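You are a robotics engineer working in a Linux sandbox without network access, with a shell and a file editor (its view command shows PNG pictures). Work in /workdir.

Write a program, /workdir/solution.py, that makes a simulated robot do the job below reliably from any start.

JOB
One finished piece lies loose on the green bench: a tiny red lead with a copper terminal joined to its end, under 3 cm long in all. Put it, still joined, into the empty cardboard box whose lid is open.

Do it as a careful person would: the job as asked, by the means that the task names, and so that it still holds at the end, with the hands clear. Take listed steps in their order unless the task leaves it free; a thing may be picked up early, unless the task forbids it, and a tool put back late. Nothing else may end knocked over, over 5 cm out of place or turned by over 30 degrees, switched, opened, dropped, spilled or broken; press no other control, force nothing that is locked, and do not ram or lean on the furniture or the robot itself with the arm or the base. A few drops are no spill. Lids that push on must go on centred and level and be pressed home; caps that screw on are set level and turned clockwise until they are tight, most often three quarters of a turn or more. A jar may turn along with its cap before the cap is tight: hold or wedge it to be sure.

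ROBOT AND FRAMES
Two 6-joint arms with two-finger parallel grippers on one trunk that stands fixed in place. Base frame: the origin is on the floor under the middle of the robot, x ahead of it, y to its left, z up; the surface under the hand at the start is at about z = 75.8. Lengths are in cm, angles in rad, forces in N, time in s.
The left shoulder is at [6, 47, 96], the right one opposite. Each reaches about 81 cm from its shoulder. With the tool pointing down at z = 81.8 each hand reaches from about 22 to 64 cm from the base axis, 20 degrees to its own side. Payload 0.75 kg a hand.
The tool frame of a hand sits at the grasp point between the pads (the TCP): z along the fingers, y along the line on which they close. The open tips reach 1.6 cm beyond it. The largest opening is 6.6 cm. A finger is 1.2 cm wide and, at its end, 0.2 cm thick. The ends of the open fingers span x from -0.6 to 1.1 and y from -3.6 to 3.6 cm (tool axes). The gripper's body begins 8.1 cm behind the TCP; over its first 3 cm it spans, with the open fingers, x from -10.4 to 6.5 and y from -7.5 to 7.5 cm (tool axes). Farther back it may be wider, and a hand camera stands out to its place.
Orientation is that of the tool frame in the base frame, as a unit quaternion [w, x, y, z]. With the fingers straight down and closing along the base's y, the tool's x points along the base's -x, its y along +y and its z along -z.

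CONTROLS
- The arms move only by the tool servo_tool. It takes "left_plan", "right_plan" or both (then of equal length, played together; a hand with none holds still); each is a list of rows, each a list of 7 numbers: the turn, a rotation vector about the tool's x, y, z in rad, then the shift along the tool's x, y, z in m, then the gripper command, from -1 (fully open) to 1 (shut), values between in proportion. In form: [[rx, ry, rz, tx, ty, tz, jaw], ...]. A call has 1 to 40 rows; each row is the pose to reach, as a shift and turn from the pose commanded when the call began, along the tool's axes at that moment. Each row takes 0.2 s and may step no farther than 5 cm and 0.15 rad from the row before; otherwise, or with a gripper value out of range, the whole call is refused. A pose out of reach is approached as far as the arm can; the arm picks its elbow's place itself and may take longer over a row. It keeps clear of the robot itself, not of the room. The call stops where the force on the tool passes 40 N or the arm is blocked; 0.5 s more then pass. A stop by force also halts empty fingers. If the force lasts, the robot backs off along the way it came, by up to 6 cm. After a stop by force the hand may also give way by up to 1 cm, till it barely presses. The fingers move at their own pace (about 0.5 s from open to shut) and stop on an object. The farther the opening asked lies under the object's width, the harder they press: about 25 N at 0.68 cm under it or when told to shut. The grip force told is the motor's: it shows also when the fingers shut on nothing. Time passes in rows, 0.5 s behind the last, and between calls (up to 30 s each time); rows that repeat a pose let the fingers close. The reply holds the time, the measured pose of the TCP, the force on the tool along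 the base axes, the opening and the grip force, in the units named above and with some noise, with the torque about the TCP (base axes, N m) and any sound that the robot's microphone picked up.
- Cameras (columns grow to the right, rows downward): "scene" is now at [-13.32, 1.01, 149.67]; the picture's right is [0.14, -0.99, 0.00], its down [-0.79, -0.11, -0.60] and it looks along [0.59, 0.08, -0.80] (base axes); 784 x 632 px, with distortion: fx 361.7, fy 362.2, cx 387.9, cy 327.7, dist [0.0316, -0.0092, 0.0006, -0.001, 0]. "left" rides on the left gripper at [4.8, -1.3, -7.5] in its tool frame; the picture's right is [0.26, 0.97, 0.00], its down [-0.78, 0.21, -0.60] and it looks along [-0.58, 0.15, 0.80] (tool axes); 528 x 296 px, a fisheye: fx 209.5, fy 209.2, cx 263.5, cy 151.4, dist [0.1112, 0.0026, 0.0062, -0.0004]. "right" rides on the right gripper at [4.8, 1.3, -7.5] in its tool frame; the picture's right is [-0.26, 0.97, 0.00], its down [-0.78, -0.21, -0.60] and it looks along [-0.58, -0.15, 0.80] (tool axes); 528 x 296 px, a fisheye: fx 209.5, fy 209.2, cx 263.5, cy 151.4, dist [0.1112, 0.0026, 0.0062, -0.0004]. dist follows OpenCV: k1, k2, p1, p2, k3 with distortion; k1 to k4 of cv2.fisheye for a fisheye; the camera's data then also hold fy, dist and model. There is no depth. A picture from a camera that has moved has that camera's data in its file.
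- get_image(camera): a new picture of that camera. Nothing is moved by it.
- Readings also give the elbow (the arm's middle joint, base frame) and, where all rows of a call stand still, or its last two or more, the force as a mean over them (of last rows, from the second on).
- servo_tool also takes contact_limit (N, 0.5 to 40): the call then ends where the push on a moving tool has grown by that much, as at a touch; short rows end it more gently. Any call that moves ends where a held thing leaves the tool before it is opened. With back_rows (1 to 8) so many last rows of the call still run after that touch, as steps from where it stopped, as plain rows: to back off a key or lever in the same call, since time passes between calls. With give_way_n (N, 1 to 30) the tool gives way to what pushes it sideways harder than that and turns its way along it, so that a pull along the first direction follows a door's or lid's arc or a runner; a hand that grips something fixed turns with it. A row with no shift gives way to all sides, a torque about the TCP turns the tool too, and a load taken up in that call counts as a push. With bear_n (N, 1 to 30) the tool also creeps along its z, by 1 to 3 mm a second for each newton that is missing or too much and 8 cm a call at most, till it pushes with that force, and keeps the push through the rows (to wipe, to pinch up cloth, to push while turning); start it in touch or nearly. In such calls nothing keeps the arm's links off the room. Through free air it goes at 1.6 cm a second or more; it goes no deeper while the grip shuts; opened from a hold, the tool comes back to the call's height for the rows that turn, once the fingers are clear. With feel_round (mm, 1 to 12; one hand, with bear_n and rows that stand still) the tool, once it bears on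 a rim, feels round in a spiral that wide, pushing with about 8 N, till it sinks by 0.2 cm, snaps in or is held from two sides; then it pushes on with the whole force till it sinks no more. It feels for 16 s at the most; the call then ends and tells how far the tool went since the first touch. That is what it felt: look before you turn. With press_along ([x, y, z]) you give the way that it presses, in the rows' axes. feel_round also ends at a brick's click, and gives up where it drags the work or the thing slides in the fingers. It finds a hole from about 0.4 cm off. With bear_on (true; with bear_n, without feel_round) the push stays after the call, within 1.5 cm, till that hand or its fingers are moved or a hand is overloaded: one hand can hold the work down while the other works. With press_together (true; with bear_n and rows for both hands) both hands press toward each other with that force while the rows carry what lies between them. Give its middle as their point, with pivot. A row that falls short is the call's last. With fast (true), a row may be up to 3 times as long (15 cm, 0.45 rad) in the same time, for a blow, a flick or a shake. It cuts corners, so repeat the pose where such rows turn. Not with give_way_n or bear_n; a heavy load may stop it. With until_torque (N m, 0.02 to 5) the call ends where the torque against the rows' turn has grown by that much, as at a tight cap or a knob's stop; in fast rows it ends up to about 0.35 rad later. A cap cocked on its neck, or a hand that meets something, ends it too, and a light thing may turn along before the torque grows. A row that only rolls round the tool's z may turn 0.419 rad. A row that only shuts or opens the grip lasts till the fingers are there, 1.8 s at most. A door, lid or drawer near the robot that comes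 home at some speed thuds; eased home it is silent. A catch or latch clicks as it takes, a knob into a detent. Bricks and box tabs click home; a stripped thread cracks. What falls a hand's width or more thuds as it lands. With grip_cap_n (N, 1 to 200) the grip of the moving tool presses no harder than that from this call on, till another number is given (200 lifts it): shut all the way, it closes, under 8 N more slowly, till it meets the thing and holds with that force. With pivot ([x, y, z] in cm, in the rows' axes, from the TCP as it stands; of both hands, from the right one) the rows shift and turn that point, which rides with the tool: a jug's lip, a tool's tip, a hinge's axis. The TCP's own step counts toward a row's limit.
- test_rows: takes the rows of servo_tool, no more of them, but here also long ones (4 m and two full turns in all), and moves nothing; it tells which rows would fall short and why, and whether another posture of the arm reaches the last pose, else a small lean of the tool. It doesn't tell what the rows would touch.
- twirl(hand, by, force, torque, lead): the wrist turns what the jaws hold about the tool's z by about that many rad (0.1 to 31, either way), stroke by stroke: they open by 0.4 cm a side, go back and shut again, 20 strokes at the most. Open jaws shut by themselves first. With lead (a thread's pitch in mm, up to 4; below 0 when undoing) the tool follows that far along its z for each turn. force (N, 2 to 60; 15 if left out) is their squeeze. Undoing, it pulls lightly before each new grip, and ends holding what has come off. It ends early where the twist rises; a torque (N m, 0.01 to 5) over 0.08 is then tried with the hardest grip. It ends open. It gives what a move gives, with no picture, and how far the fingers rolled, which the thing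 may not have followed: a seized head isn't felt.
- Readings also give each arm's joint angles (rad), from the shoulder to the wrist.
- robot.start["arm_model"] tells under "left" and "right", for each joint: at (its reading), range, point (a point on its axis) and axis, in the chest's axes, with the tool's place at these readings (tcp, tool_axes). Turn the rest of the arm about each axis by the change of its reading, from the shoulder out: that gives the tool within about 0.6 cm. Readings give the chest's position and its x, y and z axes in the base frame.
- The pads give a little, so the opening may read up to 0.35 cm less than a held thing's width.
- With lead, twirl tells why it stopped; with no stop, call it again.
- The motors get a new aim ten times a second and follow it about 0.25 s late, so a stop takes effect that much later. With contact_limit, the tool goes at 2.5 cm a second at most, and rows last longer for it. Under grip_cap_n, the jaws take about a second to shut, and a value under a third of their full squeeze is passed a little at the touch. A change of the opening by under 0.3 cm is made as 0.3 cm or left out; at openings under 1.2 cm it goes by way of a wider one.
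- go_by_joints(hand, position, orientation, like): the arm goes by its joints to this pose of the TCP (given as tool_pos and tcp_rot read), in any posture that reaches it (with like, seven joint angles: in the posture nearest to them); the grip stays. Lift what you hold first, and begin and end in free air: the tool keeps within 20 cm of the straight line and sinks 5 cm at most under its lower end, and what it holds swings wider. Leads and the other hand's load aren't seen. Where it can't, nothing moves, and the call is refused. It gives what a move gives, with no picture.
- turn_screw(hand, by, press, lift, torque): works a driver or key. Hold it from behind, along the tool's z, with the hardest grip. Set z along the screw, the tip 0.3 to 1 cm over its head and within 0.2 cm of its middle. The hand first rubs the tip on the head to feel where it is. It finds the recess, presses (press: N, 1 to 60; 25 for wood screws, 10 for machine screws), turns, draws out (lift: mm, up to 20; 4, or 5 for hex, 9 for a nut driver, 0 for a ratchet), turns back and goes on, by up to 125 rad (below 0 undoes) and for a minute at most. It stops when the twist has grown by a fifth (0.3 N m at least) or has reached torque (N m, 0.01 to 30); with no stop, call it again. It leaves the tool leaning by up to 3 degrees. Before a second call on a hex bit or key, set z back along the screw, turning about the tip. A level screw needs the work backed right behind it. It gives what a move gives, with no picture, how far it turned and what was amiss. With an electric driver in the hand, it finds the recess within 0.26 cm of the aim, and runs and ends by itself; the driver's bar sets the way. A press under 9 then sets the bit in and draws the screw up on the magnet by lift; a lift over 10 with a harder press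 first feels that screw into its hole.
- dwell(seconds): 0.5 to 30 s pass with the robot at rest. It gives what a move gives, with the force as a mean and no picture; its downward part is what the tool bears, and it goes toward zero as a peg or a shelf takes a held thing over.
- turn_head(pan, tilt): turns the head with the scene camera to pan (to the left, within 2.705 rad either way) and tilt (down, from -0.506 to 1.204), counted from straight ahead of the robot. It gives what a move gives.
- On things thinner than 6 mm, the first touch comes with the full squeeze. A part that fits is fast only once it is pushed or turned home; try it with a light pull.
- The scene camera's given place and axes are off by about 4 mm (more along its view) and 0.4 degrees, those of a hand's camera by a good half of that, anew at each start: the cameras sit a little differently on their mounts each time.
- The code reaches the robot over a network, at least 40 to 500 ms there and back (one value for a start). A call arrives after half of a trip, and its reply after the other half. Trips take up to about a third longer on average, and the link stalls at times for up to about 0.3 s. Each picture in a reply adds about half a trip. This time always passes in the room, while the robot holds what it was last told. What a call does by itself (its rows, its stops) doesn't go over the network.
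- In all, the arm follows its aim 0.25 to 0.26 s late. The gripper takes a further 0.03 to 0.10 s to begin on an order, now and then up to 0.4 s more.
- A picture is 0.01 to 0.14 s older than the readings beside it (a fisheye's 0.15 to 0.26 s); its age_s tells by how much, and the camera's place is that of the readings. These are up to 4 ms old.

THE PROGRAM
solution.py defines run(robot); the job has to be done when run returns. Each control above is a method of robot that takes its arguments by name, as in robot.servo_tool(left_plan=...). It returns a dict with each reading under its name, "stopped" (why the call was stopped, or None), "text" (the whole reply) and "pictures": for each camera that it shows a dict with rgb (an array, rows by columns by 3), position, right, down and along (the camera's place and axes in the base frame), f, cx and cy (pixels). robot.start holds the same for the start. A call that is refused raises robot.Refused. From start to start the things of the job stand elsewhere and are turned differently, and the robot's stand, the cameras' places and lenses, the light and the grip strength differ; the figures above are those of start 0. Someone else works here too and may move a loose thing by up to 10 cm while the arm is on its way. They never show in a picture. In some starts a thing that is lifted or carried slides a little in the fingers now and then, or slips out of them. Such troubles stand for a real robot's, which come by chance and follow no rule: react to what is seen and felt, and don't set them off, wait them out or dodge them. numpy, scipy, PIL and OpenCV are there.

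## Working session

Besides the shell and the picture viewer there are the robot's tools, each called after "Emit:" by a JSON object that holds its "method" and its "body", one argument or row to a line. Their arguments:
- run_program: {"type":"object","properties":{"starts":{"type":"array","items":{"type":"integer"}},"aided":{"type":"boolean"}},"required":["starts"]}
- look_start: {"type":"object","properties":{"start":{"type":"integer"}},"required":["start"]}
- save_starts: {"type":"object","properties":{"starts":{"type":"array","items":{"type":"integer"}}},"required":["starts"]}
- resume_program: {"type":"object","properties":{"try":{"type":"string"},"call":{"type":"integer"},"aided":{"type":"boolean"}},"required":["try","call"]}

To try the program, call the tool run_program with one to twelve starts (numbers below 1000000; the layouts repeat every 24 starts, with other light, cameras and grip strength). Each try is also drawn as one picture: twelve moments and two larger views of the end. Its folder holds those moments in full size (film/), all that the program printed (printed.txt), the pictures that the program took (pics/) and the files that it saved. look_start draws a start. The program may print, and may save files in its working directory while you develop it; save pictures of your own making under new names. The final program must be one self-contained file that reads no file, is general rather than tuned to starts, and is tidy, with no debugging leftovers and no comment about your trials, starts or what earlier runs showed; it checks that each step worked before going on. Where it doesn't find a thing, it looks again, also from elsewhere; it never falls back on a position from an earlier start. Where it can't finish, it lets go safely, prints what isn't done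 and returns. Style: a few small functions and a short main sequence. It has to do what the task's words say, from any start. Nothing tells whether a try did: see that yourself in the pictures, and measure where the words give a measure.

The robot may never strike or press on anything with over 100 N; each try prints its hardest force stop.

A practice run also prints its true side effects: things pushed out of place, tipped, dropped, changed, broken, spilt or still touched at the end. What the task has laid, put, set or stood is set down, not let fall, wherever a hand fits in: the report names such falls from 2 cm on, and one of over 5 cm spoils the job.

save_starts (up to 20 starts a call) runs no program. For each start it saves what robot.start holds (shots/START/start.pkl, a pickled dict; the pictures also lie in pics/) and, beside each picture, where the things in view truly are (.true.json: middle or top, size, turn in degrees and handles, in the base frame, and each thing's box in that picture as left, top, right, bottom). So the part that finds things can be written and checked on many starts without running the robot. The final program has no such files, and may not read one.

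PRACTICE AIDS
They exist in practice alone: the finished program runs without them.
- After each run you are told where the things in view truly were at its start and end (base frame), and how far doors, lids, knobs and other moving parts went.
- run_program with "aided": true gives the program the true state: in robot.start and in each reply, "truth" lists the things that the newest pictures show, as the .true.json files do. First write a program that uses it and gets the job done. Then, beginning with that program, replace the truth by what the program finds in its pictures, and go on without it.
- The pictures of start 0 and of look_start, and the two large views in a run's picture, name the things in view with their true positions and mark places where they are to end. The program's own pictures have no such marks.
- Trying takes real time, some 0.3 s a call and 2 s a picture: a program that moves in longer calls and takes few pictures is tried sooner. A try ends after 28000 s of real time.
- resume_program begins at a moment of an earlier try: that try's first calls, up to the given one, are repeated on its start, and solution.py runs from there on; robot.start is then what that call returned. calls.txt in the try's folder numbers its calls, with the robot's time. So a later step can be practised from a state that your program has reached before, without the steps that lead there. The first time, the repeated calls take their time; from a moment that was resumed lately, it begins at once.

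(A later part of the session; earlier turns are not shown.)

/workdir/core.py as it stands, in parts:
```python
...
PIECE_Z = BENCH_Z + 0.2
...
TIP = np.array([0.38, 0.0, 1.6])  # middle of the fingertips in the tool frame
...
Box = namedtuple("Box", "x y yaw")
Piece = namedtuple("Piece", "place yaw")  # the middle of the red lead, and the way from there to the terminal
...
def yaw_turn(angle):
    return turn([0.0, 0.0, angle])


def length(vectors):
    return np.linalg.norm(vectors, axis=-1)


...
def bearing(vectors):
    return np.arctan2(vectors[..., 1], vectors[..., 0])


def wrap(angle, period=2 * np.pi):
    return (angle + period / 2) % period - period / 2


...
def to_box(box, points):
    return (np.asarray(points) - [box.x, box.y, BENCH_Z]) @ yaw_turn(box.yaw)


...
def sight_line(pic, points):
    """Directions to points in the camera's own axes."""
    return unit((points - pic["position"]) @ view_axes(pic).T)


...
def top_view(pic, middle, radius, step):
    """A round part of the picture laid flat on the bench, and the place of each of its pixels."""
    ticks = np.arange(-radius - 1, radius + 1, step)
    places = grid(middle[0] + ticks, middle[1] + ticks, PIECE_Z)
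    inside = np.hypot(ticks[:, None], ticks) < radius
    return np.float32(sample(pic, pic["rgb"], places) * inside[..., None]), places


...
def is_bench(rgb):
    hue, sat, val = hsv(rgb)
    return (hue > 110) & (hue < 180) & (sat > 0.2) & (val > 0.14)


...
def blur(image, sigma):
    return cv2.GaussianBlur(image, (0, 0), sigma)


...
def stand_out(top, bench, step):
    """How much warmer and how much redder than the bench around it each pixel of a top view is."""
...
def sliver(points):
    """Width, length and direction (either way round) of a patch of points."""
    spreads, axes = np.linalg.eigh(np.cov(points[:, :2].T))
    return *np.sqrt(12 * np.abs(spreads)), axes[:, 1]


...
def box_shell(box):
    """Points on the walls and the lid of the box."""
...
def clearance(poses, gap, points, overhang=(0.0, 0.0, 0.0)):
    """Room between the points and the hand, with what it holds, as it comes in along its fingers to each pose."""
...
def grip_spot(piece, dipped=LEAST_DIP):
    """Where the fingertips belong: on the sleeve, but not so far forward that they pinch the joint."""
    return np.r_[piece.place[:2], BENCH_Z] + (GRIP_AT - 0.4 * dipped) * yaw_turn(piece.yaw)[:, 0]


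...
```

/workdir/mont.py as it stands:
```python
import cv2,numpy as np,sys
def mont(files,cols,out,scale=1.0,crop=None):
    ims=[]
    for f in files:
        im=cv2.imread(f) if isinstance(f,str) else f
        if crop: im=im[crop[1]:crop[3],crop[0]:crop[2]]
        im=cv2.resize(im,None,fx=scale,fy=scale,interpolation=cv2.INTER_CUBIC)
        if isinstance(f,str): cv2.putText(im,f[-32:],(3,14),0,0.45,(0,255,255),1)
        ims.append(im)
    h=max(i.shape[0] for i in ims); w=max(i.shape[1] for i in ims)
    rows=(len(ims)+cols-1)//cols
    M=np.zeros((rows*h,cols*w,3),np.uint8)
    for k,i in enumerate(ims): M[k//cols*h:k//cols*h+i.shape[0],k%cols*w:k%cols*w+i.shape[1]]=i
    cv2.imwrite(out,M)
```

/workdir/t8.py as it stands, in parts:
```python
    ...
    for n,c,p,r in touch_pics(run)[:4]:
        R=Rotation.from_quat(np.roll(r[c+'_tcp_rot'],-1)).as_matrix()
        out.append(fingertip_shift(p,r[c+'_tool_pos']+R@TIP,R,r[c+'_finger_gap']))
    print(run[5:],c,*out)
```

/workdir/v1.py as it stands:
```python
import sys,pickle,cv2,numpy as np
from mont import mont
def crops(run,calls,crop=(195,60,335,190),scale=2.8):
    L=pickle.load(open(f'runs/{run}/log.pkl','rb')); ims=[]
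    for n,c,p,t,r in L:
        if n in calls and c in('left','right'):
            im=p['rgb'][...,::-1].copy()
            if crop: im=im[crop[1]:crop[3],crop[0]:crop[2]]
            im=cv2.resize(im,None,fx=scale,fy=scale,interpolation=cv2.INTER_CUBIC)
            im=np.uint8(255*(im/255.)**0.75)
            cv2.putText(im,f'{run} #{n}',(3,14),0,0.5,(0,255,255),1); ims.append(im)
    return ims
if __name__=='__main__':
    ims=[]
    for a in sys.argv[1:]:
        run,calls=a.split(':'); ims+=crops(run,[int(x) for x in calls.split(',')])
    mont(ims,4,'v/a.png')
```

View /workdir/v/a.png

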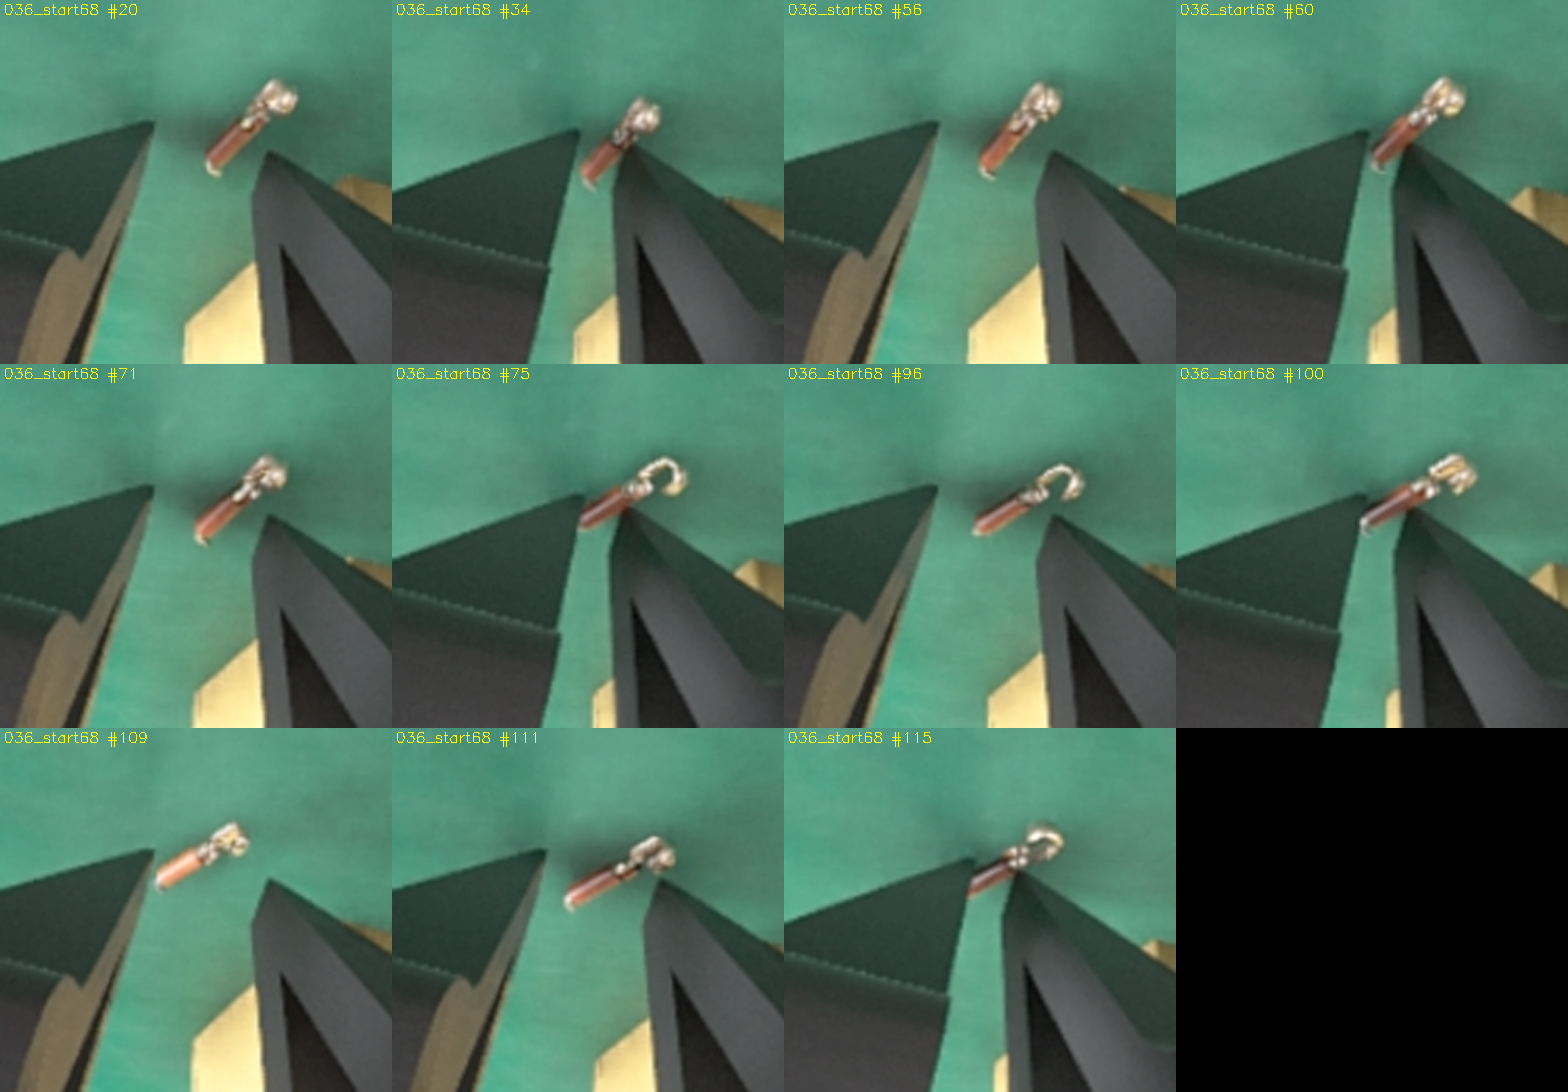

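```bash
cd /workdir && cat > t12.py <<'E'
import numpy as np, core
from core import *
np.set_printoptions(suppress=True, precision=1, linewidth=200)
for name,box,piece in (('20',Box(54.2,3.3,np.radians(-36)),Piece(np.array([44.7,-2.1,76.2]),np.radians(143))),('9',Box(38.1,6.7,np.radians(7)),Piece(np.array([33.1,-4.9,76.2]),np.radians(180))),('3',Box(42,6.4,np.radians(-171)),Piece(np.array([33.1,-4.9,76.2]),np.radians(180)))):
    print(name, to_box(box,piece.place), np.degrees(wrap(piece.yaw-box.yaw)))
    shell=box_shell(box)
    for gap in (2.0,1.3):
      for flip in (np.pi,):
        print(' gap',gap,'rows skew -15..15, cols dip 0..30')
        for skew in (-15,-8,0,8,15):
            yaw=piece.yaw+np.radians(skew)
            P=[]
            for d in range(0,31,5):
                ax=np.cross([0,0,1],yaw_turn(yaw)[:,0])*np.radians(d)
                P.append(np.r_[grip_spot(piece,np.radians(d)),yaw+flip,ax[:2]])
            P=np.array(P)
            print('  ',skew,clearance(P,gap,shell))
E
python t12.py; cat exp7_tail.py | head -80; ls *.py | tr '\n' ' '
```

```text
20 [ -4.5 -10.    0.2] 179.0
 gap 2.0 rows skew -15..15, cols dip 0..30
   -15 [-1.4 -1.4 -1.4 -1.4 -1.4 -1.2 -0.7]
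   -8 [-1.3 -1.3 -1.3 -1.3 -1.3 -0.9 -0.6]
   0 [-1.3 -1.3 -1.3 -1.3 -1.1 -0.5 -0.3]
   8 [-1.4 -1.3 -1.3 -1.3 -0.7 -0.3  0.1]
   15 [-1.6 -1.3 -1.3 -1.  -0.4  0.   0.4]
 gap 1.3 rows skew -15..15, cols dip 0..30
   -15 [-1.  -1.1 -1.1 -1.1 -1.1 -1.1 -0.6]
   -8 [-1.  -1.  -1.  -1.  -1.  -0.9 -0.3]
   0 [-0.9 -0.9 -0.9 -0.9 -0.9 -0.5 -0.1]
   8 [-1.1 -1.1 -0.9 -0.9 -0.7 -0.2  0.1]
   15 [-1.2 -1.1 -1.  -0.9 -0.4  0.   0.4]
9 [ -6.4 -10.9   0.2] 173.00000000000003
 gap 2.0 rows skew -15..15, cols dip 0..30
   -15 [0.1 0.1 0.1 0.1 0.1 0.2 0.7]
   -8 [0.  0.  0.  0.1 0.1 0.6 1.1]
   0 [-0.1 -0.1 -0.1 -0.   0.5  1.1  1.6]
   8 [-0.3 -0.3 -0.2  0.4  1.   1.6  2.1]
   15 [-0.6 -0.3  0.3  0.9  1.4  2.   2.4]
 gap 1.3 rows skew -15..15, cols dip 0..30
   -15 [0.5 0.4 0.4 0.4 0.5 0.6 0.9]
   -8 [0.4 0.4 0.4 0.4 0.5 0.8 1.3]
   0 [0.2 0.2 0.2 0.3 0.6 1.2 1.8]
   8 [-0.   0.   0.1  0.5  1.   1.6  2.2]
   15 [-0.2 -0.2  0.3  0.9  1.4  2.   2.5]
3 [10.6  9.8  0.2] -9.000000000000052
 gap 2.0 rows skew -15..15, cols dip 0..30
   -15 [-0.9  0.   0.5  1.4  2.5  3.8  5.2]
   -8 [-0.8  0.1  1.   1.8  2.8  3.8  5.1]
   0 [-0.1  0.7  1.4  2.2  3.   4.   5.1]
   8 [0.5 1.2 1.8 2.5 3.3 4.2 5.1]
   15 [1.1 1.5 2.2 2.8 3.5 4.3 5.2]
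 gap 1.3 rows skew -15..15, cols dip 0..30
   -15 [-0.9  0.   0.5  1.4  2.5  3.8  5.2]
   -8 [-0.8  0.1  1.   1.8  2.8  3.8  5.1]
   0 [-0.1  0.7  1.4  2.2  3.   4.   5.1]
   8 [0.5 1.2 1.8 2.5 3.3 4.2 5.1]
   15 [1.1 1.5 2.2 2.8 3.5 4.3 5.2]


# ================================================================ late look experiment
import pickle
np.set_printoptions(suppress=True, precision=2, linewidth=200)
class _Proxy:
    def __init__(s, r): s.r = r; s.start = r.start; s.Refused = r.Refused; s.sounds = []; s.truth = {}; s.touches = 0
    def __getattr__(s, n):
        def call(**k):
            r = getattr(s.r, n)(**k)
            if 'truth' in r: s.truth = {x['name'].split()[-1]: x for x in r['truth'] or []}
            if r.get('heard'): s.sounds.append(r['heard'])
            if r.get('stopped'): s.sounds.append('STOP ' + r['stopped'][30:60])
            s.touches += 'bear_n' in k
            return r
        return call
    def take(s):
        x, s.sounds = s.sounds, []
        return ','.join(x) or '-'
    def state(s):
        return [(s.truth[n]['tilt'], s.truth[n]['yaw'], s.truth[n]['centre']) if n in s.truth else None for n in ('terminal', 'lead')]
_M = []; _gm = grip_miss
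def grip_miss(arm, piece):
    m = _gm(arm, piece); t = '%s%.2f/%.2f' % ('' if arm.gap == GRASP_GAP else '*', -m[0], -m[1])
    if _M[-1:] != [t]: _M.append(t)
    return m
_P = []; _look = Arm.look
def _l(arm):
    p = _look(arm); _P.append((p, arm.pose(), arm.reading('finger_gap'))); return p
Arm.look = _l

def run(robot):
    robot = _Proxy(robot)
    arms = [Arm(robot, side) for side in SHOULDERS]
    rng = np.random.default_rng(int(abs(robot.start['left_tool_pos'][0] * 1000 + robot.start['right_tool_pos'][1] * 100)) + SEED)
    log = []; lines = []; k = 0; home = None
    try:
      for attempt in range(5):
        for arm in arms: park(arm)
        box, piece = survey(robot, None)
        if not piece: lines.append('lost'); return
        arm = choose_arm(arms, piece, box)
        arm.gap = GRASP_GAP
        for height in (17, 11.0, 7.5):
            grasp, _ = plan_grasp(arm, piece, box)
            piece = arm.settle(grasp, height, 1.0) and arm.align_to_piece(piece)
            if not piece: lines.append('moved'); break
        while piece and k < CYCLES:
            skew, dp, side = CHOOSE(rng, k)
            arm.gap = GRASP_GAP
            piece = find_piece(arm.look(), piece.place, 5, 0.04)
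            if not piece: lines.append('unseen'); break
            home = piece.place if home is None else home
            grasp, _ = plan_grasp(arm, piece, box)
            dirn = yaw_turn(piece.yaw)
            trial = grasp.copy(); trial[3] += skew
            trial[4:] = dp * dirn[:2, 1] + side * dirn[:2, 0]
            if length(arm.wrist(trial)) < 58.5 and clearance(trial[None], 2, box_shell(box))[0] > 1.5: grasp = trial
            robot.touches = 0; del _M[:], _P[:]
            arm.settle(grasp, 4.0, 1.0)
            piece = arm.align_to_piece(piece); st0 = robot.state()
            seen = piece and close_in(arm, piece, grasp)
            if not seen: lines.append('close_in failed after %d touches %s' % (robot.touches, ' '.join(_M))); pickle.dump(_P, open('fail%d.pkl' % attempt, 'wb')); break
            pose = arm.pose(); ax = hand_axes(pose); A = yaw_turn(seen.yaw)
            s0 = robot.take()
            grip(arm, seen); fr = '%.2f/%.0f' % (arm.reading('finger_gap'), arm.reading('grasp_force'))
            d2 = (arm.pose() - pose)[:3] @ A
            s1 = robot.take()
            withdraw(arm, BENCH_Z + 3)
            p2 = arm.look(); s2, st2 = robot.take(), robot.state()
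            back = pose.copy(); back[:2] += np.clip(home - seen.place, -1, 1)[:2]
            arm.settle(back, 2.0, 0.4)
            for _ in range(3):
                if arm.pose()[2] > BENCH_Z + 0.8: arm.move(arm.at_height(back, BENCH_Z + 0.55), step=0.7)
            s3 = robot.take()
            arm.set_fingers(RELEASE_GAP)
            s4 = robot.take(); arm.gap = GRASP_GAP
            withdraw(arm, BENCH_Z + 5)
            lines.append('%d %s sk %.0f dip %.0f side %.0f [%s] d %.2f %.2f %.2f %s tilt %s>%s z %s |%s|%s|%s|%s|%s' % (k, arm.side[0], np.degrees(wrap(pose[3] - piece.yaw, np.pi)), np.degrees(dip(pose, seen)), np.degrees(ax[2, 1]), ' '.join(_M), *d2, fr, st0[1] and st0[1][0], st2[1] and st2[1][0], (st2[0] or st2[1] or [0, 0, [0, 0, 0]])[2][2], s0, s1, s2, s3, s4))
            k += 1; log.append((lines[-1], _P[-3:]))
boxm.py chk.py core.py core_v1.py core_v2.py core_v3.py core_v4.py core_v5.py core_v6.py core_v7.py core_v8.py debug_tail.py exp2_tail.py exp3_tail.py exp4_tail.py exp5_tail.py exp6_tail.py exp7_tail.py exp_grip_tail.py explore_head.py geo.py mont.py part_piece.py part_plan.py part_vision.py plan1.py plan2.py plan5.py plan6.py plan7.py solution.py summ.py t1.py t10.py t11.py t12.py t2.py t3.py t4.py t5.py t6.py t7.py t8.py t9.py t_box.py t_calls.py t_dbg.py t_fp.py t_h.py t_inbox.py t_piece.py t_plan.py t_plan2.py t_scene.py t_tip.py v1.py v2.py v_exp.py v_log.py vis.py 
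```

```bash
cd /workdir && for s in 33 44; do grep -E "truth|follow_piece|set_fingers|SOUND|plan_grasp" runs/036_start$s/trace.txt | sed -e "s/, ('box'.*//" | awk '/set_fingers.*0.80/{print prev; print; getline; while($0 ~ /truth/){getline}; print} /follow/{prev=$0} /plan_grasp/{print}' | cut -c1-150; echo; done; python v1.py 036_start33:20,34,47,60,73,94 036_start44:21,24,37,50,63,76 >/dev/null
```

```text
#4 plan_grasp(left, Piece(33.19,-4.22,yaw 179), Box(38.51,7.29,6.8)) -> [[ 33.33  -4.23  76.     9.9    4.2  -21.9 ], 3.10] 
#4 plan_grasp(right, Piece(33.19,-4.22,yaw 179), Box(38.51,7.29,6.8)) -> [[ 33.33  -4.23  76.    10.     4.2  -21.9 ], 3.10] 
#4 plan_grasp(left, Piece(33.19,-4.22,yaw 179), Box(38.51,7.29,6.8)) -> [[ 33.33  -4.23  76.     9.9    4.2  -21.9 ], 3.10] 
#7 plan_grasp(left, Piece(33.19,-4.22,yaw -179), Box(38.51,7.29,6.8)) -> [[ 33.33  -4.22  76.    11.7    4.7  -21.2 ], 2.93] 
#10 plan_grasp(left, Piece(33.19,-4.22,yaw -178), Box(38.51,7.29,6.8)) -> [[ 33.33  -4.22  76.    12.7    5.   -20.8 ], 2.85] 
#57 follow_piece(pic, Piece(33.26,-4.31,yaw -181)) -> Piece(33.28,-4.34,yaw -185) 
#59 set_fingers(left, 1.30, 0.80) -> None at [ 33.32  -4.13  76.19  12.3    4.8  -20.8 ] gap 0.67/2.1
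#61 follow_piece(pic, Piece(33.28,-4.34,yaw -185)) -> Piece(33.24,-4.23,yaw -176) 
#74 follow_piece(pic, Piece(33.24,-4.23,yaw -176)) -> Piece(33.29,-4.20,yaw -180) 
#76 set_fingers(left, 1.30, 0.80) -> None at [ 33.28  -4.19  76.18  12.4    4.7  -21.  ] gap 0.86/3.2
#78 follow_piece(pic, Piece(33.29,-4.20,yaw -180)) -> Piece(33.28,-4.23,yaw -179) 
#90 follow_piece(pic, Piece(33.28,-4.23,yaw -179)) -> Piece(33.29,-4.21,yaw -178) 
#92 set_fingers(left, 1.30, 0.80) -> None at [ 33.64  -4.26  76.17  12.5    4.6  -21.  ] gap 0.94/2.4
#94 follow_piece(pic, Piece(33.29,-4.21,yaw -178)) -> Piece(33.27,-4.24,yaw -179) 

#4 plan_grasp(left, Piece(43.99,-2.76,yaw 140), Box(53.83,2.61,325.0)) -> [[ 44.1   -2.84  76.   -24.   -10.1  -25.2 ], 6.11] 
#4 plan_grasp(right, Piece(43.99,-2.76,yaw 140), Box(53.83,2.61,325.0)) -> [[ 44.1   -2.84  76.   -23.7   -9.9  -25.  ], 6.11] 
#4 plan_grasp(left, Piece(43.99,-2.76,yaw 140), Box(53.83,2.61,325.0)) -> [[ 44.1   -2.84  76.   -24.   -10.1  -25.2 ], 6.11] 
#7 plan_grasp(left, Piece(43.99,-2.76,yaw 143), Box(53.83,2.61,325.0)) -> [[ 44.1   -2.84  76.   -22.6   -9.1  -24.9 ], 5.86] 
#10 plan_grasp(left, Piece(43.99,-2.76,yaw 142), Box(53.83,2.61,325.0)) -> [[ 44.1   -2.84  76.   -22.6   -9.3  -24.8 ], 5.89] 
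#20 follow_piece(pic, Piece(43.99,-2.76,yaw 142)) -> Piece(43.97,-2.79,yaw 146) 
#22 set_fingers(left, 1.30, 0.80) -> None at [ 43.98  -3.38  76.16 -23.2  -10.5  -25.3 ] gap 0.77/0.3
#24 follow_piece(pic, Piece(43.97,-2.79,yaw 146)) -> Piece(43.56,-3.12,yaw 135) 
#35 follow_piece(pic, Piece(43.56,-3.12,yaw 135)) -> Piece(43.42,-2.97,yaw 136) 
#37 set_fingers(left, 1.30, 0.80) -> None at [ 43.62  -3.46  76.17 -23.   -10.2  -25.  ] gap 0.67/0.4
#39 follow_piece(pic, Piece(43.42,-2.97,yaw 136)) -> Piece(43.02,-3.07,yaw 132) 
#50 follow_piece(pic, Piece(43.02,-3.07,yaw 132)) -> Piece(42.84,-2.85,yaw 129) 
#52 set_fingers(left, 1.30, 0.80) -> None at [ 43.13  -3.25  76.18 -22.8   -9.9  -24.9 ] gap 0.7/0.4
#54 follow_piece(pic, Piece(42.84,-2.85,yaw 129)) -> Piece(42.40,-3.00,yaw 147) 
#75 follow_piece(pic, Piece(42.44,-2.92,yaw 143)) -> Piece(42.36,-2.85,yaw 145) 
#77 set_fingers(left, 1.30, 0.80) -> None at [ 42.42  -3.19  76.21 -23.1  -10.3  -25.1 ] gap 0.7/0.0
#79 follow_piece(pic, Piece(42.36,-2.85,yaw 145)) -> Piece(41.76,-2.67,yaw 136) 
#90 follow_piece(pic, Piece(41.76,-2.67,yaw 136)) -> Piece(41.80,-2.69,yaw 140) 
#92 set_fingers(left, 1.30, 0.80) -> None at [ 41.59  -2.91  76.17 -23.    -9.9  -25.1 ] gap 0.91/0.2
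#94 follow_piece(pic, Piece(41.80,-2.69,yaw 140)) -> Piece(41.59,-2.86,yaw 139) 
#105 follow_piece(pic, Piece(41.59,-2.86,yaw 139)) -> Piece(41.47,-2.83,yaw 137) 
#107 set_fingers(left, 1.30, 0.80) -> None at [ 41.6   -3.08  76.2  -22.9   -9.9  -24.8 ] gap 0.72/0.1
#109 follow_piece(pic, Piece(41.47,-2.83,yaw 137)) -> Piece(40.72,-2.29,yaw 136) 
#140 follow_piece(pic, Piece(40.93,-2.44,yaw 137)) -> Piece(40.96,-2.43,yaw 140) 
#142 set_fingers(left, 1.30, 0.80) -> None at [ 40.9   -2.51  76.22 -23.1   -9.8  -24.8 ] gap 0.99/0.3
#144 follow_piece(pic, Piece(40.96,-2.43,yaw 140)) -> Piece(40.47,-1.95,yaw 135) 
#150 plan_grasp(left, Piece(42.54,-3.95,yaw 134), Box(53.99,2.70,324.6)) -> [[ 42.63  -4.05  76.   -45.8  -11.1  -17.5 ], 3.25] 
#150 plan_grasp(right, Piece(42.54,-3.95,yaw 134), Box(53.99,2.70,324.6)) -> [[ 42.63  -4.05  76.   -45.8   -0.1   -7.3 ], 1.93] 
#150 plan_grasp(right, Piece(42.54,-3.95,yaw 134), Box(53.99,2.70,324.6)) -> [[ 42.63  -4.05  76.   -45.8   -0.1   -7.3 ], 1.93] 
#153 plan_grasp(right, Piece(42.54,-3.95,yaw 130), Box(53.99,2.70,324.6)) -> [[ 42.63  -4.06  76.   -48.7   -0.7   -7.3 ], 1.86] 
#156 plan_grasp(right, Piece(42.54,-3.95,yaw 130), Box(53.99,2.70,324.6)) -> [[ 42.63  -4.06  76.   -48.7   -0.6   -7.4 ], 1.85] 
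#169 follow_piece(pic, Piece(42.54,-3.95,yaw 130)) -> Piece(42.51,-3.93,yaw 130) 
#171 set_fingers(right, 1.30, 0.80) -> None at [ 42.7  -3.9  76.1 -48.5  -0.3  -7.4] gap 0.82/1.5
#173 follow_piece(pic, Piece(42.51,-3.93,yaw 130)) -> Piece(42.48,-3.88,yaw 129) 
```

```bash
cd /workdir && sed -n 80,100p exp7_tail.py; cat plan7.py; cat > t13.py <<'E'
import pickle,glob,re,numpy as np,cv2,core
from core import *
from mont import mont
def load():
    out=[]
    for d in sorted(glob.glob('runs/036_*')):
        L={n:(p,r) for n,c,p,t,r in pickle.load(open(d+'/log.pkl','rb')) if c in('left','right')}
        for l in open(d+'/trace.txt'):
            m=re.match(r'#(\d+) follow_piece\(pic, Piece\((\S+),(\S+),yaw (\S+)\)\) -> Piece\((\S+),(\S+),yaw (\S+)\)',l)
            if m: out.append((d[5:],int(m[1]),L[int(m[1])],[float(x) for x in m.groups()[1:]]))
    return out
if __name__=='__main__':
    D=load(); print(len(D))
    for d,n,(p,r),v in D:
        if d=='036_start68' and n in(100,75,115,109):
            im=p['rgb']
            crop=im[85:135,255:310].astype(int)
            lr=np.log((crop[...,0]+5)/(crop[...,1]+5))
            k=np.unravel_index(lr.argmax(),lr.shape); print(n,crop[k],lr.max())
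            k=np.unravel_index(crop[...,0].argmax(),lr.shape); print(n,crop[k],lr[k], crop[0,0])
E
python t13.py; ls runs/034_start*/ runs/035_start13 | head -30
```

```text
            k += 1; log.append((lines[-1], _P[-3:]))
            snd = [x for x in ','.join((s0, s1, s2, s3, s4)).replace(' ', '').split(',') if x in ('pop', 'snap')]
            if snd[-1:] == ['pop']: return
        if k == CYCLES: return
    finally:
        pickle.dump(log, open('log.pkl', 'wb')); open('lines.txt', 'w').write('\n'.join(lines) + '\n'); print(k, 'cycles')
SEED, CYCLES = 5, 14
def CHOOSE(rng, k):
    return rng.uniform(-0.12, 0.12), rng.uniform(0.05, 0.15), rng.uniform(-0.08, 0.08)
137
75 [82 41 28] 0.6372667221654887
75 [240 221 190] 0.08072321127244113 [ 52 116  92]
100 [81 35 17] 0.7654678421395714
100 [248 229 213] 0.07806837336981874 [ 51 117  94]
109 [140  81  52] 0.5223864461670668
109 [255 193 156] 0.2724146003209925 [ 71 140 113]
115 [95 57 45] 0.47803580094299974
115 [255 255 236] 0.0 [ 53 122  97]
runs/034_start11/:
calls.txt
film
film.png
lines.txt
log.pkl
pics
printed.txt
solution.py

runs/034_start17/:
calls.txt
film
film.png
lines.txt
log.pkl
pics
printed.txt
solution.py

runs/034_start25/:
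calls.txt
film
film.png
lines.txt
log.pkl
pics
printed.txt
solution.py
```

```bash
cd /workdir && cat > t14.py <<'E'
import pickle,glob,re,numpy as np,cv2,core,sys
from core import *
from mont import mont
from t13 import load
def cases():
    out=[]
    for d,n,(p,r),v in load():
        side='left' if length(np.array(r['left_tool_pos'])-p['position'])<12 else 'right'
        ax=Rotation.from_quat(np.roll(r[side+'_tcp_rot'],-1)).as_matrix(); tip=r[side+'_tool_pos']+ax@TIP
        if tip[2]<76.7:
            q={**p,'position':np.array(p['position'])+[0,0,76.15-tip[2]]}
            out.append((f'{d[4:]}#{n}',q,Piece(np.r_[tip[:2],PIECE_Z]+0.25*yaw_turn(np.radians(v[2]))[:,0],np.radians(v[2])),r[side+'_finger_gap']))
    for d in sorted(glob.glob('runs/03[45]_*')):
        for i,(l,P) in enumerate(pickle.load(open(d+'/log.pkl','rb'))):
            for p,pose,gap in P[:2]:
                out.append((f'{d[5:]}c{i}',p,Piece(np.r_[pose[:2],PIECE_Z],pose[3]+np.pi),gap))
    return out
def maps(pic,piece,step=0.04):
    top, places = top_view(pic, piece.place, 2.5, step)
    _, red = stand_out(top, is_bench(top), step)
    return top,places,red
def v0(top,red,step=0.04): return red
def v1(top,red,step=0.04):
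    return red*120/(blur(top[...,1],0.08/step)+20)
def v2(top,red,step=0.04):
    return red*(120/(blur(top[...,1],0.08/step)+20))**0.5
def blob(red,places,piece,step=0.04,th=0.6):
    peak = np.argmax(red / (1 + (length(places - piece.place) / 1.5) ** 4))
    _, labels = cv2.connectedComponents(np.uint8(red > th * red.flat[peak]))
    return labels == labels.flat[peak], red.flat[peak]
if __name__=='__main__':
    C=cases(); pickle.dump(C,open('cases.pkl','wb')); print(len(C))
    R=[]
    for name,p,piece,gap in C:
        top,places,red=maps(p,piece)
        res=[]
        for f in (v0,v1,v2):
            m,pk=blob(f(top,red),places,piece); pts=places[m]; w,l,a=sliver(pts)
            res.append((*pts.mean(0)[:2],m.sum()*0.0016,w,l,pk,np.degrees(wrap(bearing(a)-piece.yaw,np.pi))))
        R.append(res)
    R=np.array(R); gaps=np.array([c[3] for c in C]); np.set_printoptions(suppress=True,precision=2,linewidth=200)
    for k in range(3):
        for sel,nm in ((gaps>1.5,'wide'),(gaps<1.5,'narrow')):
            print(k,nm,sel.sum(),'area',np.percentile(R[sel,k,2],[0,5,50,95,100]),'len',np.percentile(R[sel,k,4],[0,5,50,95,100]),'peak',np.percentile(R[sel,k,5],[0,5,50]))
    d=length(R[:,0,:2]-R[:,1,:2]); print(np.percentile(d,[50,80,90,95,99]))
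    ims=[]
    for i in np.argsort(-d)[:24]:
        name,p,piece,gap=C[i]; top,places,red=maps(p,piece)
        im=cv2.resize(np.uint8(255*(top[...,::-1]/255)**0.75),None,fx=3,fy=3,interpolation=cv2.INTER_CUBIC)
        for f,col in ((v0,(255,0,0)),(v1,(0,255,255))):
            m,_=blob(f(top,red),places,piece)
            cs,_=cv2.findContours(cv2.resize(np.uint8(m),None,fx=3,fy=3,interpolation=0),0,1); cv2.drawContours(im,cs,-1,col,1)
        im=im[135:-135,135:-135].copy(); cv2.putText(im,f'{name} {gap:.1f} d{d[i]:.2f}',(3,14),0,0.45,(0,255,255),1); ims.append(im)
    mont(ims,6,'v/a.png')
E
python t14.py
```

```text
358
0 wide 186 area [0.19 0.27 0.32 0.38 0.67] len [0.69 0.9  1.   1.13 2.22] peak [0.28 0.34 0.52]
0 narrow 172 area [0.2  0.24 0.32 0.42 0.91] len [0.72 0.88 1.   1.31 2.43] peak [0.22 0.29 0.45]
1 wide 186 area [0.26 0.27 0.33 0.4  0.52] len [0.84 0.88 0.98 1.08 1.27] peak [0.31 0.36 0.55]
1 narrow 172 area [0.19 0.25 0.33 0.42 0.52] len [0.63 0.8  0.93 1.04 1.26] peak [0.25 0.42 0.66]
2 wide 186 area [0.26 0.28 0.33 0.39 0.47] len [0.79 0.89 0.99 1.1  1.31] peak [0.3  0.35 0.53]
2 narrow 172 area [0.19 0.26 0.32 0.39 0.6 ] len [0.62 0.85 0.96 1.06 1.82] peak [0.23 0.35 0.55]
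[0.04 0.07 0.08 0.11 0.53]
```

View /workdir/v/a.png

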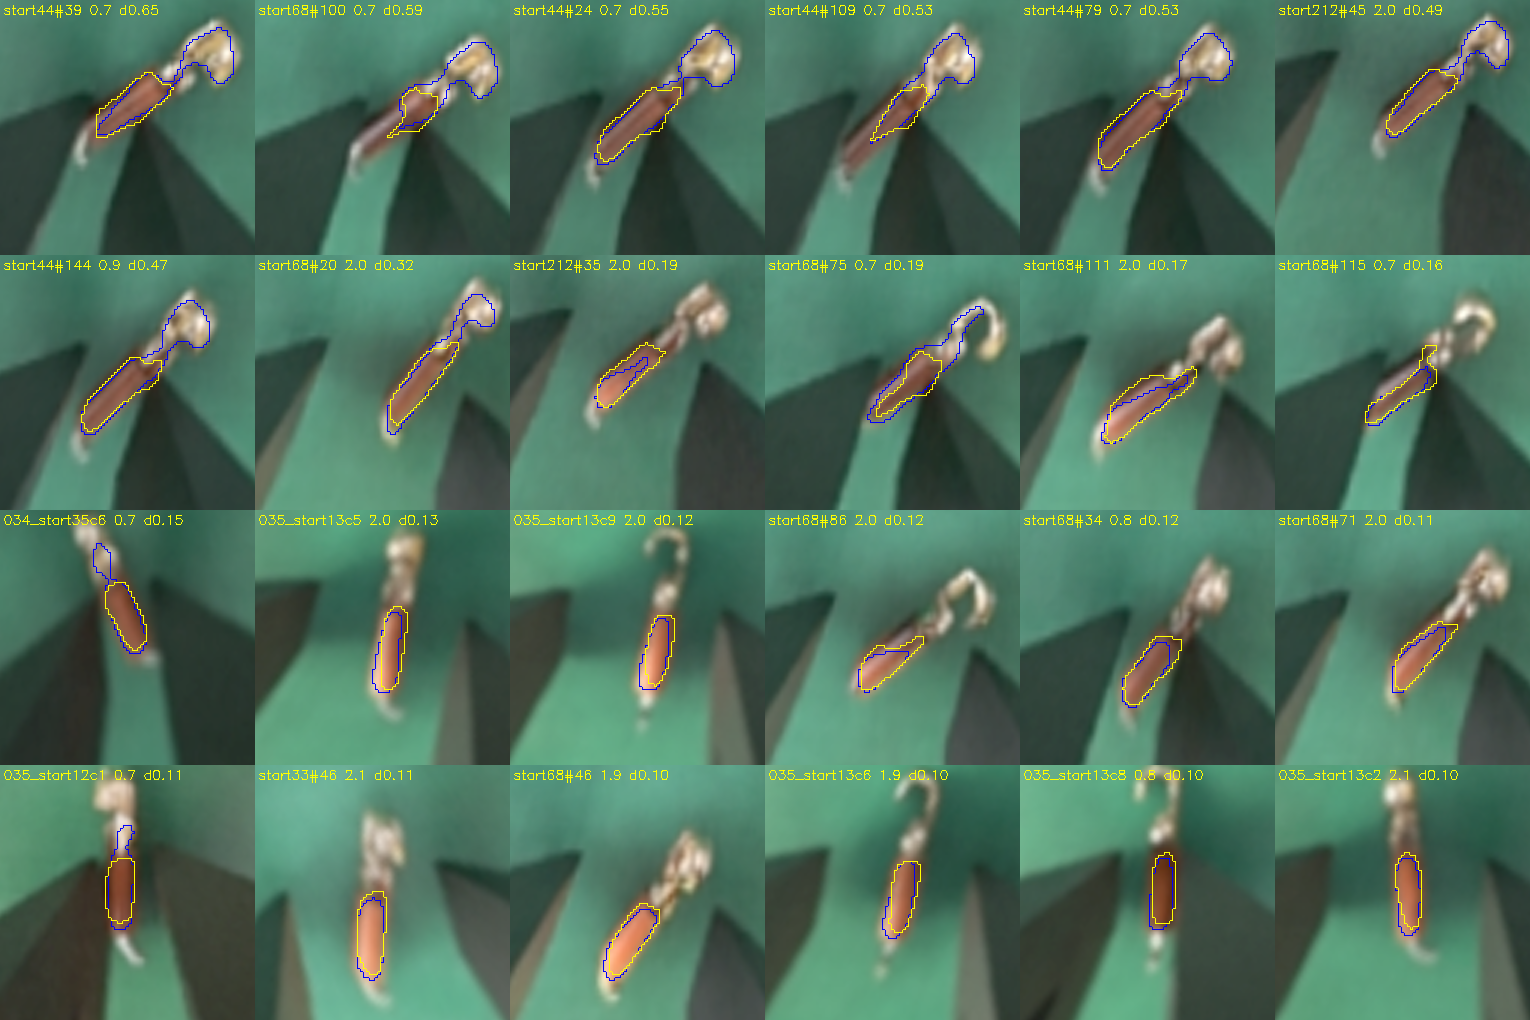

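```bash
cd /workdir && cat > t15.py <<'E'
from t14 import *
C=pickle.load(open('cases.pkl','rb')); gaps=np.array([c[3] for c in C]); np.set_printoptions(suppress=True,precision=2,linewidth=200)
M=[maps(p,piece) for _,p,piece,_ in C]
pairs=[i for i in range(len(C)-1) if C[i][0]==C[i+1][0]]
for e in (0,0.5,0.75,1,1.25):
  for th in (0.45,0.5,0.55,0.6):
    R=[]
    for (name,p,piece,gap),(top,places,red) in zip(C,M):
        m,pk=blob(red*(120/(blur(top[...,1],2)+20))**e,places,piece,th=th); pts=places[m]; w,l,a=sliver(pts)
        R.append((*pts.mean(0)[:2],m.sum()*0.0016,w,l,pk,bearing(a)))
    R=np.array(R)
    d=np.array([(R[i+1,:2]-R[i,:2])@[np.cos(C[i][2].yaw),np.sin(C[i][2].yaw)] for i in pairs])
    print(e,th,'len',np.percentile(R[:,4],[0,1,5,50,95,99,100]),'w',np.percentile(R[:,3],[5,50,95,100]),'pair d mean %.3f sd %.3f max %.2f'%(d.mean(),d.std(),np.abs(d).max()))
E
python t15.py
```

```text
0 0.45 len [0.91 1.   1.04 1.14 2.21 2.46 2.54] w [0.35 0.38 0.44 0.62] pair d mean 0.098 sd 0.117 max 0.62
0 0.5 len [0.83 0.93 0.99 1.09 1.97 2.4  2.45] w [0.32 0.35 0.41 0.6 ] pair d mean 0.073 sd 0.083 max 0.50
0 0.55 len [0.75 0.87 0.93 1.04 1.34 2.25 2.43] w [0.3  0.33 0.37 0.54] pair d mean 0.063 sd 0.065 max 0.44
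0 0.6 len [0.69 0.78 0.9  1.   1.18 2.22 2.43] w [0.28 0.31 0.35 0.53] pair d mean 0.059 sd 0.054 max 0.21
0.5 0.45 len [0.88 0.96 1.   1.1  1.61 2.32 2.45] w [0.36 0.39 0.45 0.54] pair d mean 0.034 sd 0.041 max 0.15
0.5 0.5 len [0.82 0.91 0.96 1.05 1.23 2.18 2.38] w [0.34 0.37 0.43 0.52] pair d mean 0.035 sd 0.040 max 0.16
0.5 0.55 len [0.77 0.85 0.91 1.02 1.14 1.45 2.3 ] w [0.32 0.35 0.4  0.45] pair d mean 0.033 sd 0.043 max 0.16
0.5 0.6 len [0.62 0.79 0.87 0.98 1.09 1.31 1.82] w [0.29 0.32 0.37 0.41] pair d mean 0.036 sd 0.044 max 0.19
0.75 0.45 len [0.86 0.93 0.97 1.08 1.25 2.22 2.34] w [0.36 0.4  0.47 0.53] pair d mean 0.025 sd 0.039 max 0.15
0.75 0.5 len [0.82 0.89 0.94 1.04 1.16 2.01 2.24] w [0.34 0.38 0.44 0.48] pair d mean 0.026 sd 0.039 max 0.15
0.75 0.55 len [0.77 0.83 0.9  1.   1.12 1.37 2.16] w [0.32 0.35 0.42 0.45] pair d mean 0.026 sd 0.041 max 0.16
0.75 0.6 len [0.62 0.77 0.85 0.97 1.07 1.26 1.33] w [0.29 0.33 0.39 0.42] pair d mean 0.027 sd 0.042 max 0.17
1 0.45 len [0.86 0.89 0.96 1.06 1.2  1.94 2.17] w [0.36 0.4  0.48 0.53] pair d mean 0.018 sd 0.038 max 0.14
1 0.5 len [0.81 0.85 0.92 1.03 1.15 1.42 2.19] w [0.34 0.38 0.45 0.5 ] pair d mean 0.019 sd 0.038 max 0.16
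1 0.55 len [0.74 0.81 0.88 0.99 1.1  1.29 1.35] w [0.31 0.36 0.43 0.47] pair d mean 0.018 sd 0.040 max 0.15
1 0.6 len [0.63 0.75 0.83 0.95 1.06 1.22 1.27] w [0.29 0.34 0.4  0.44] pair d mean 0.018 sd 0.041 max 0.16
1.25 0.45 len [0.8  0.87 0.93 1.05 1.19 1.41 2.05] w [0.36 0.41 0.5  0.56] pair d mean 0.012 sd 0.038 max 0.14
1.25 0.5 len [0.74 0.83 0.9  1.02 1.14 1.29 1.41] w [0.33 0.39 0.46 0.52] pair d mean 0.012 sd 0.038 max 0.14
1.25 0.55 len [0.65 0.79 0.85 0.98 1.09 1.24 1.29] w [0.31 0.36 0.44 0.49] pair d mean 0.011 sd 0.040 max 0.16
1.25 0.6 len [0.58 0.73 0.82 0.94 1.06 1.18 1.24] w [0.29 0.34 0.42 0.46] pair d mean 0.010 sd 0.041 max 0.15
```

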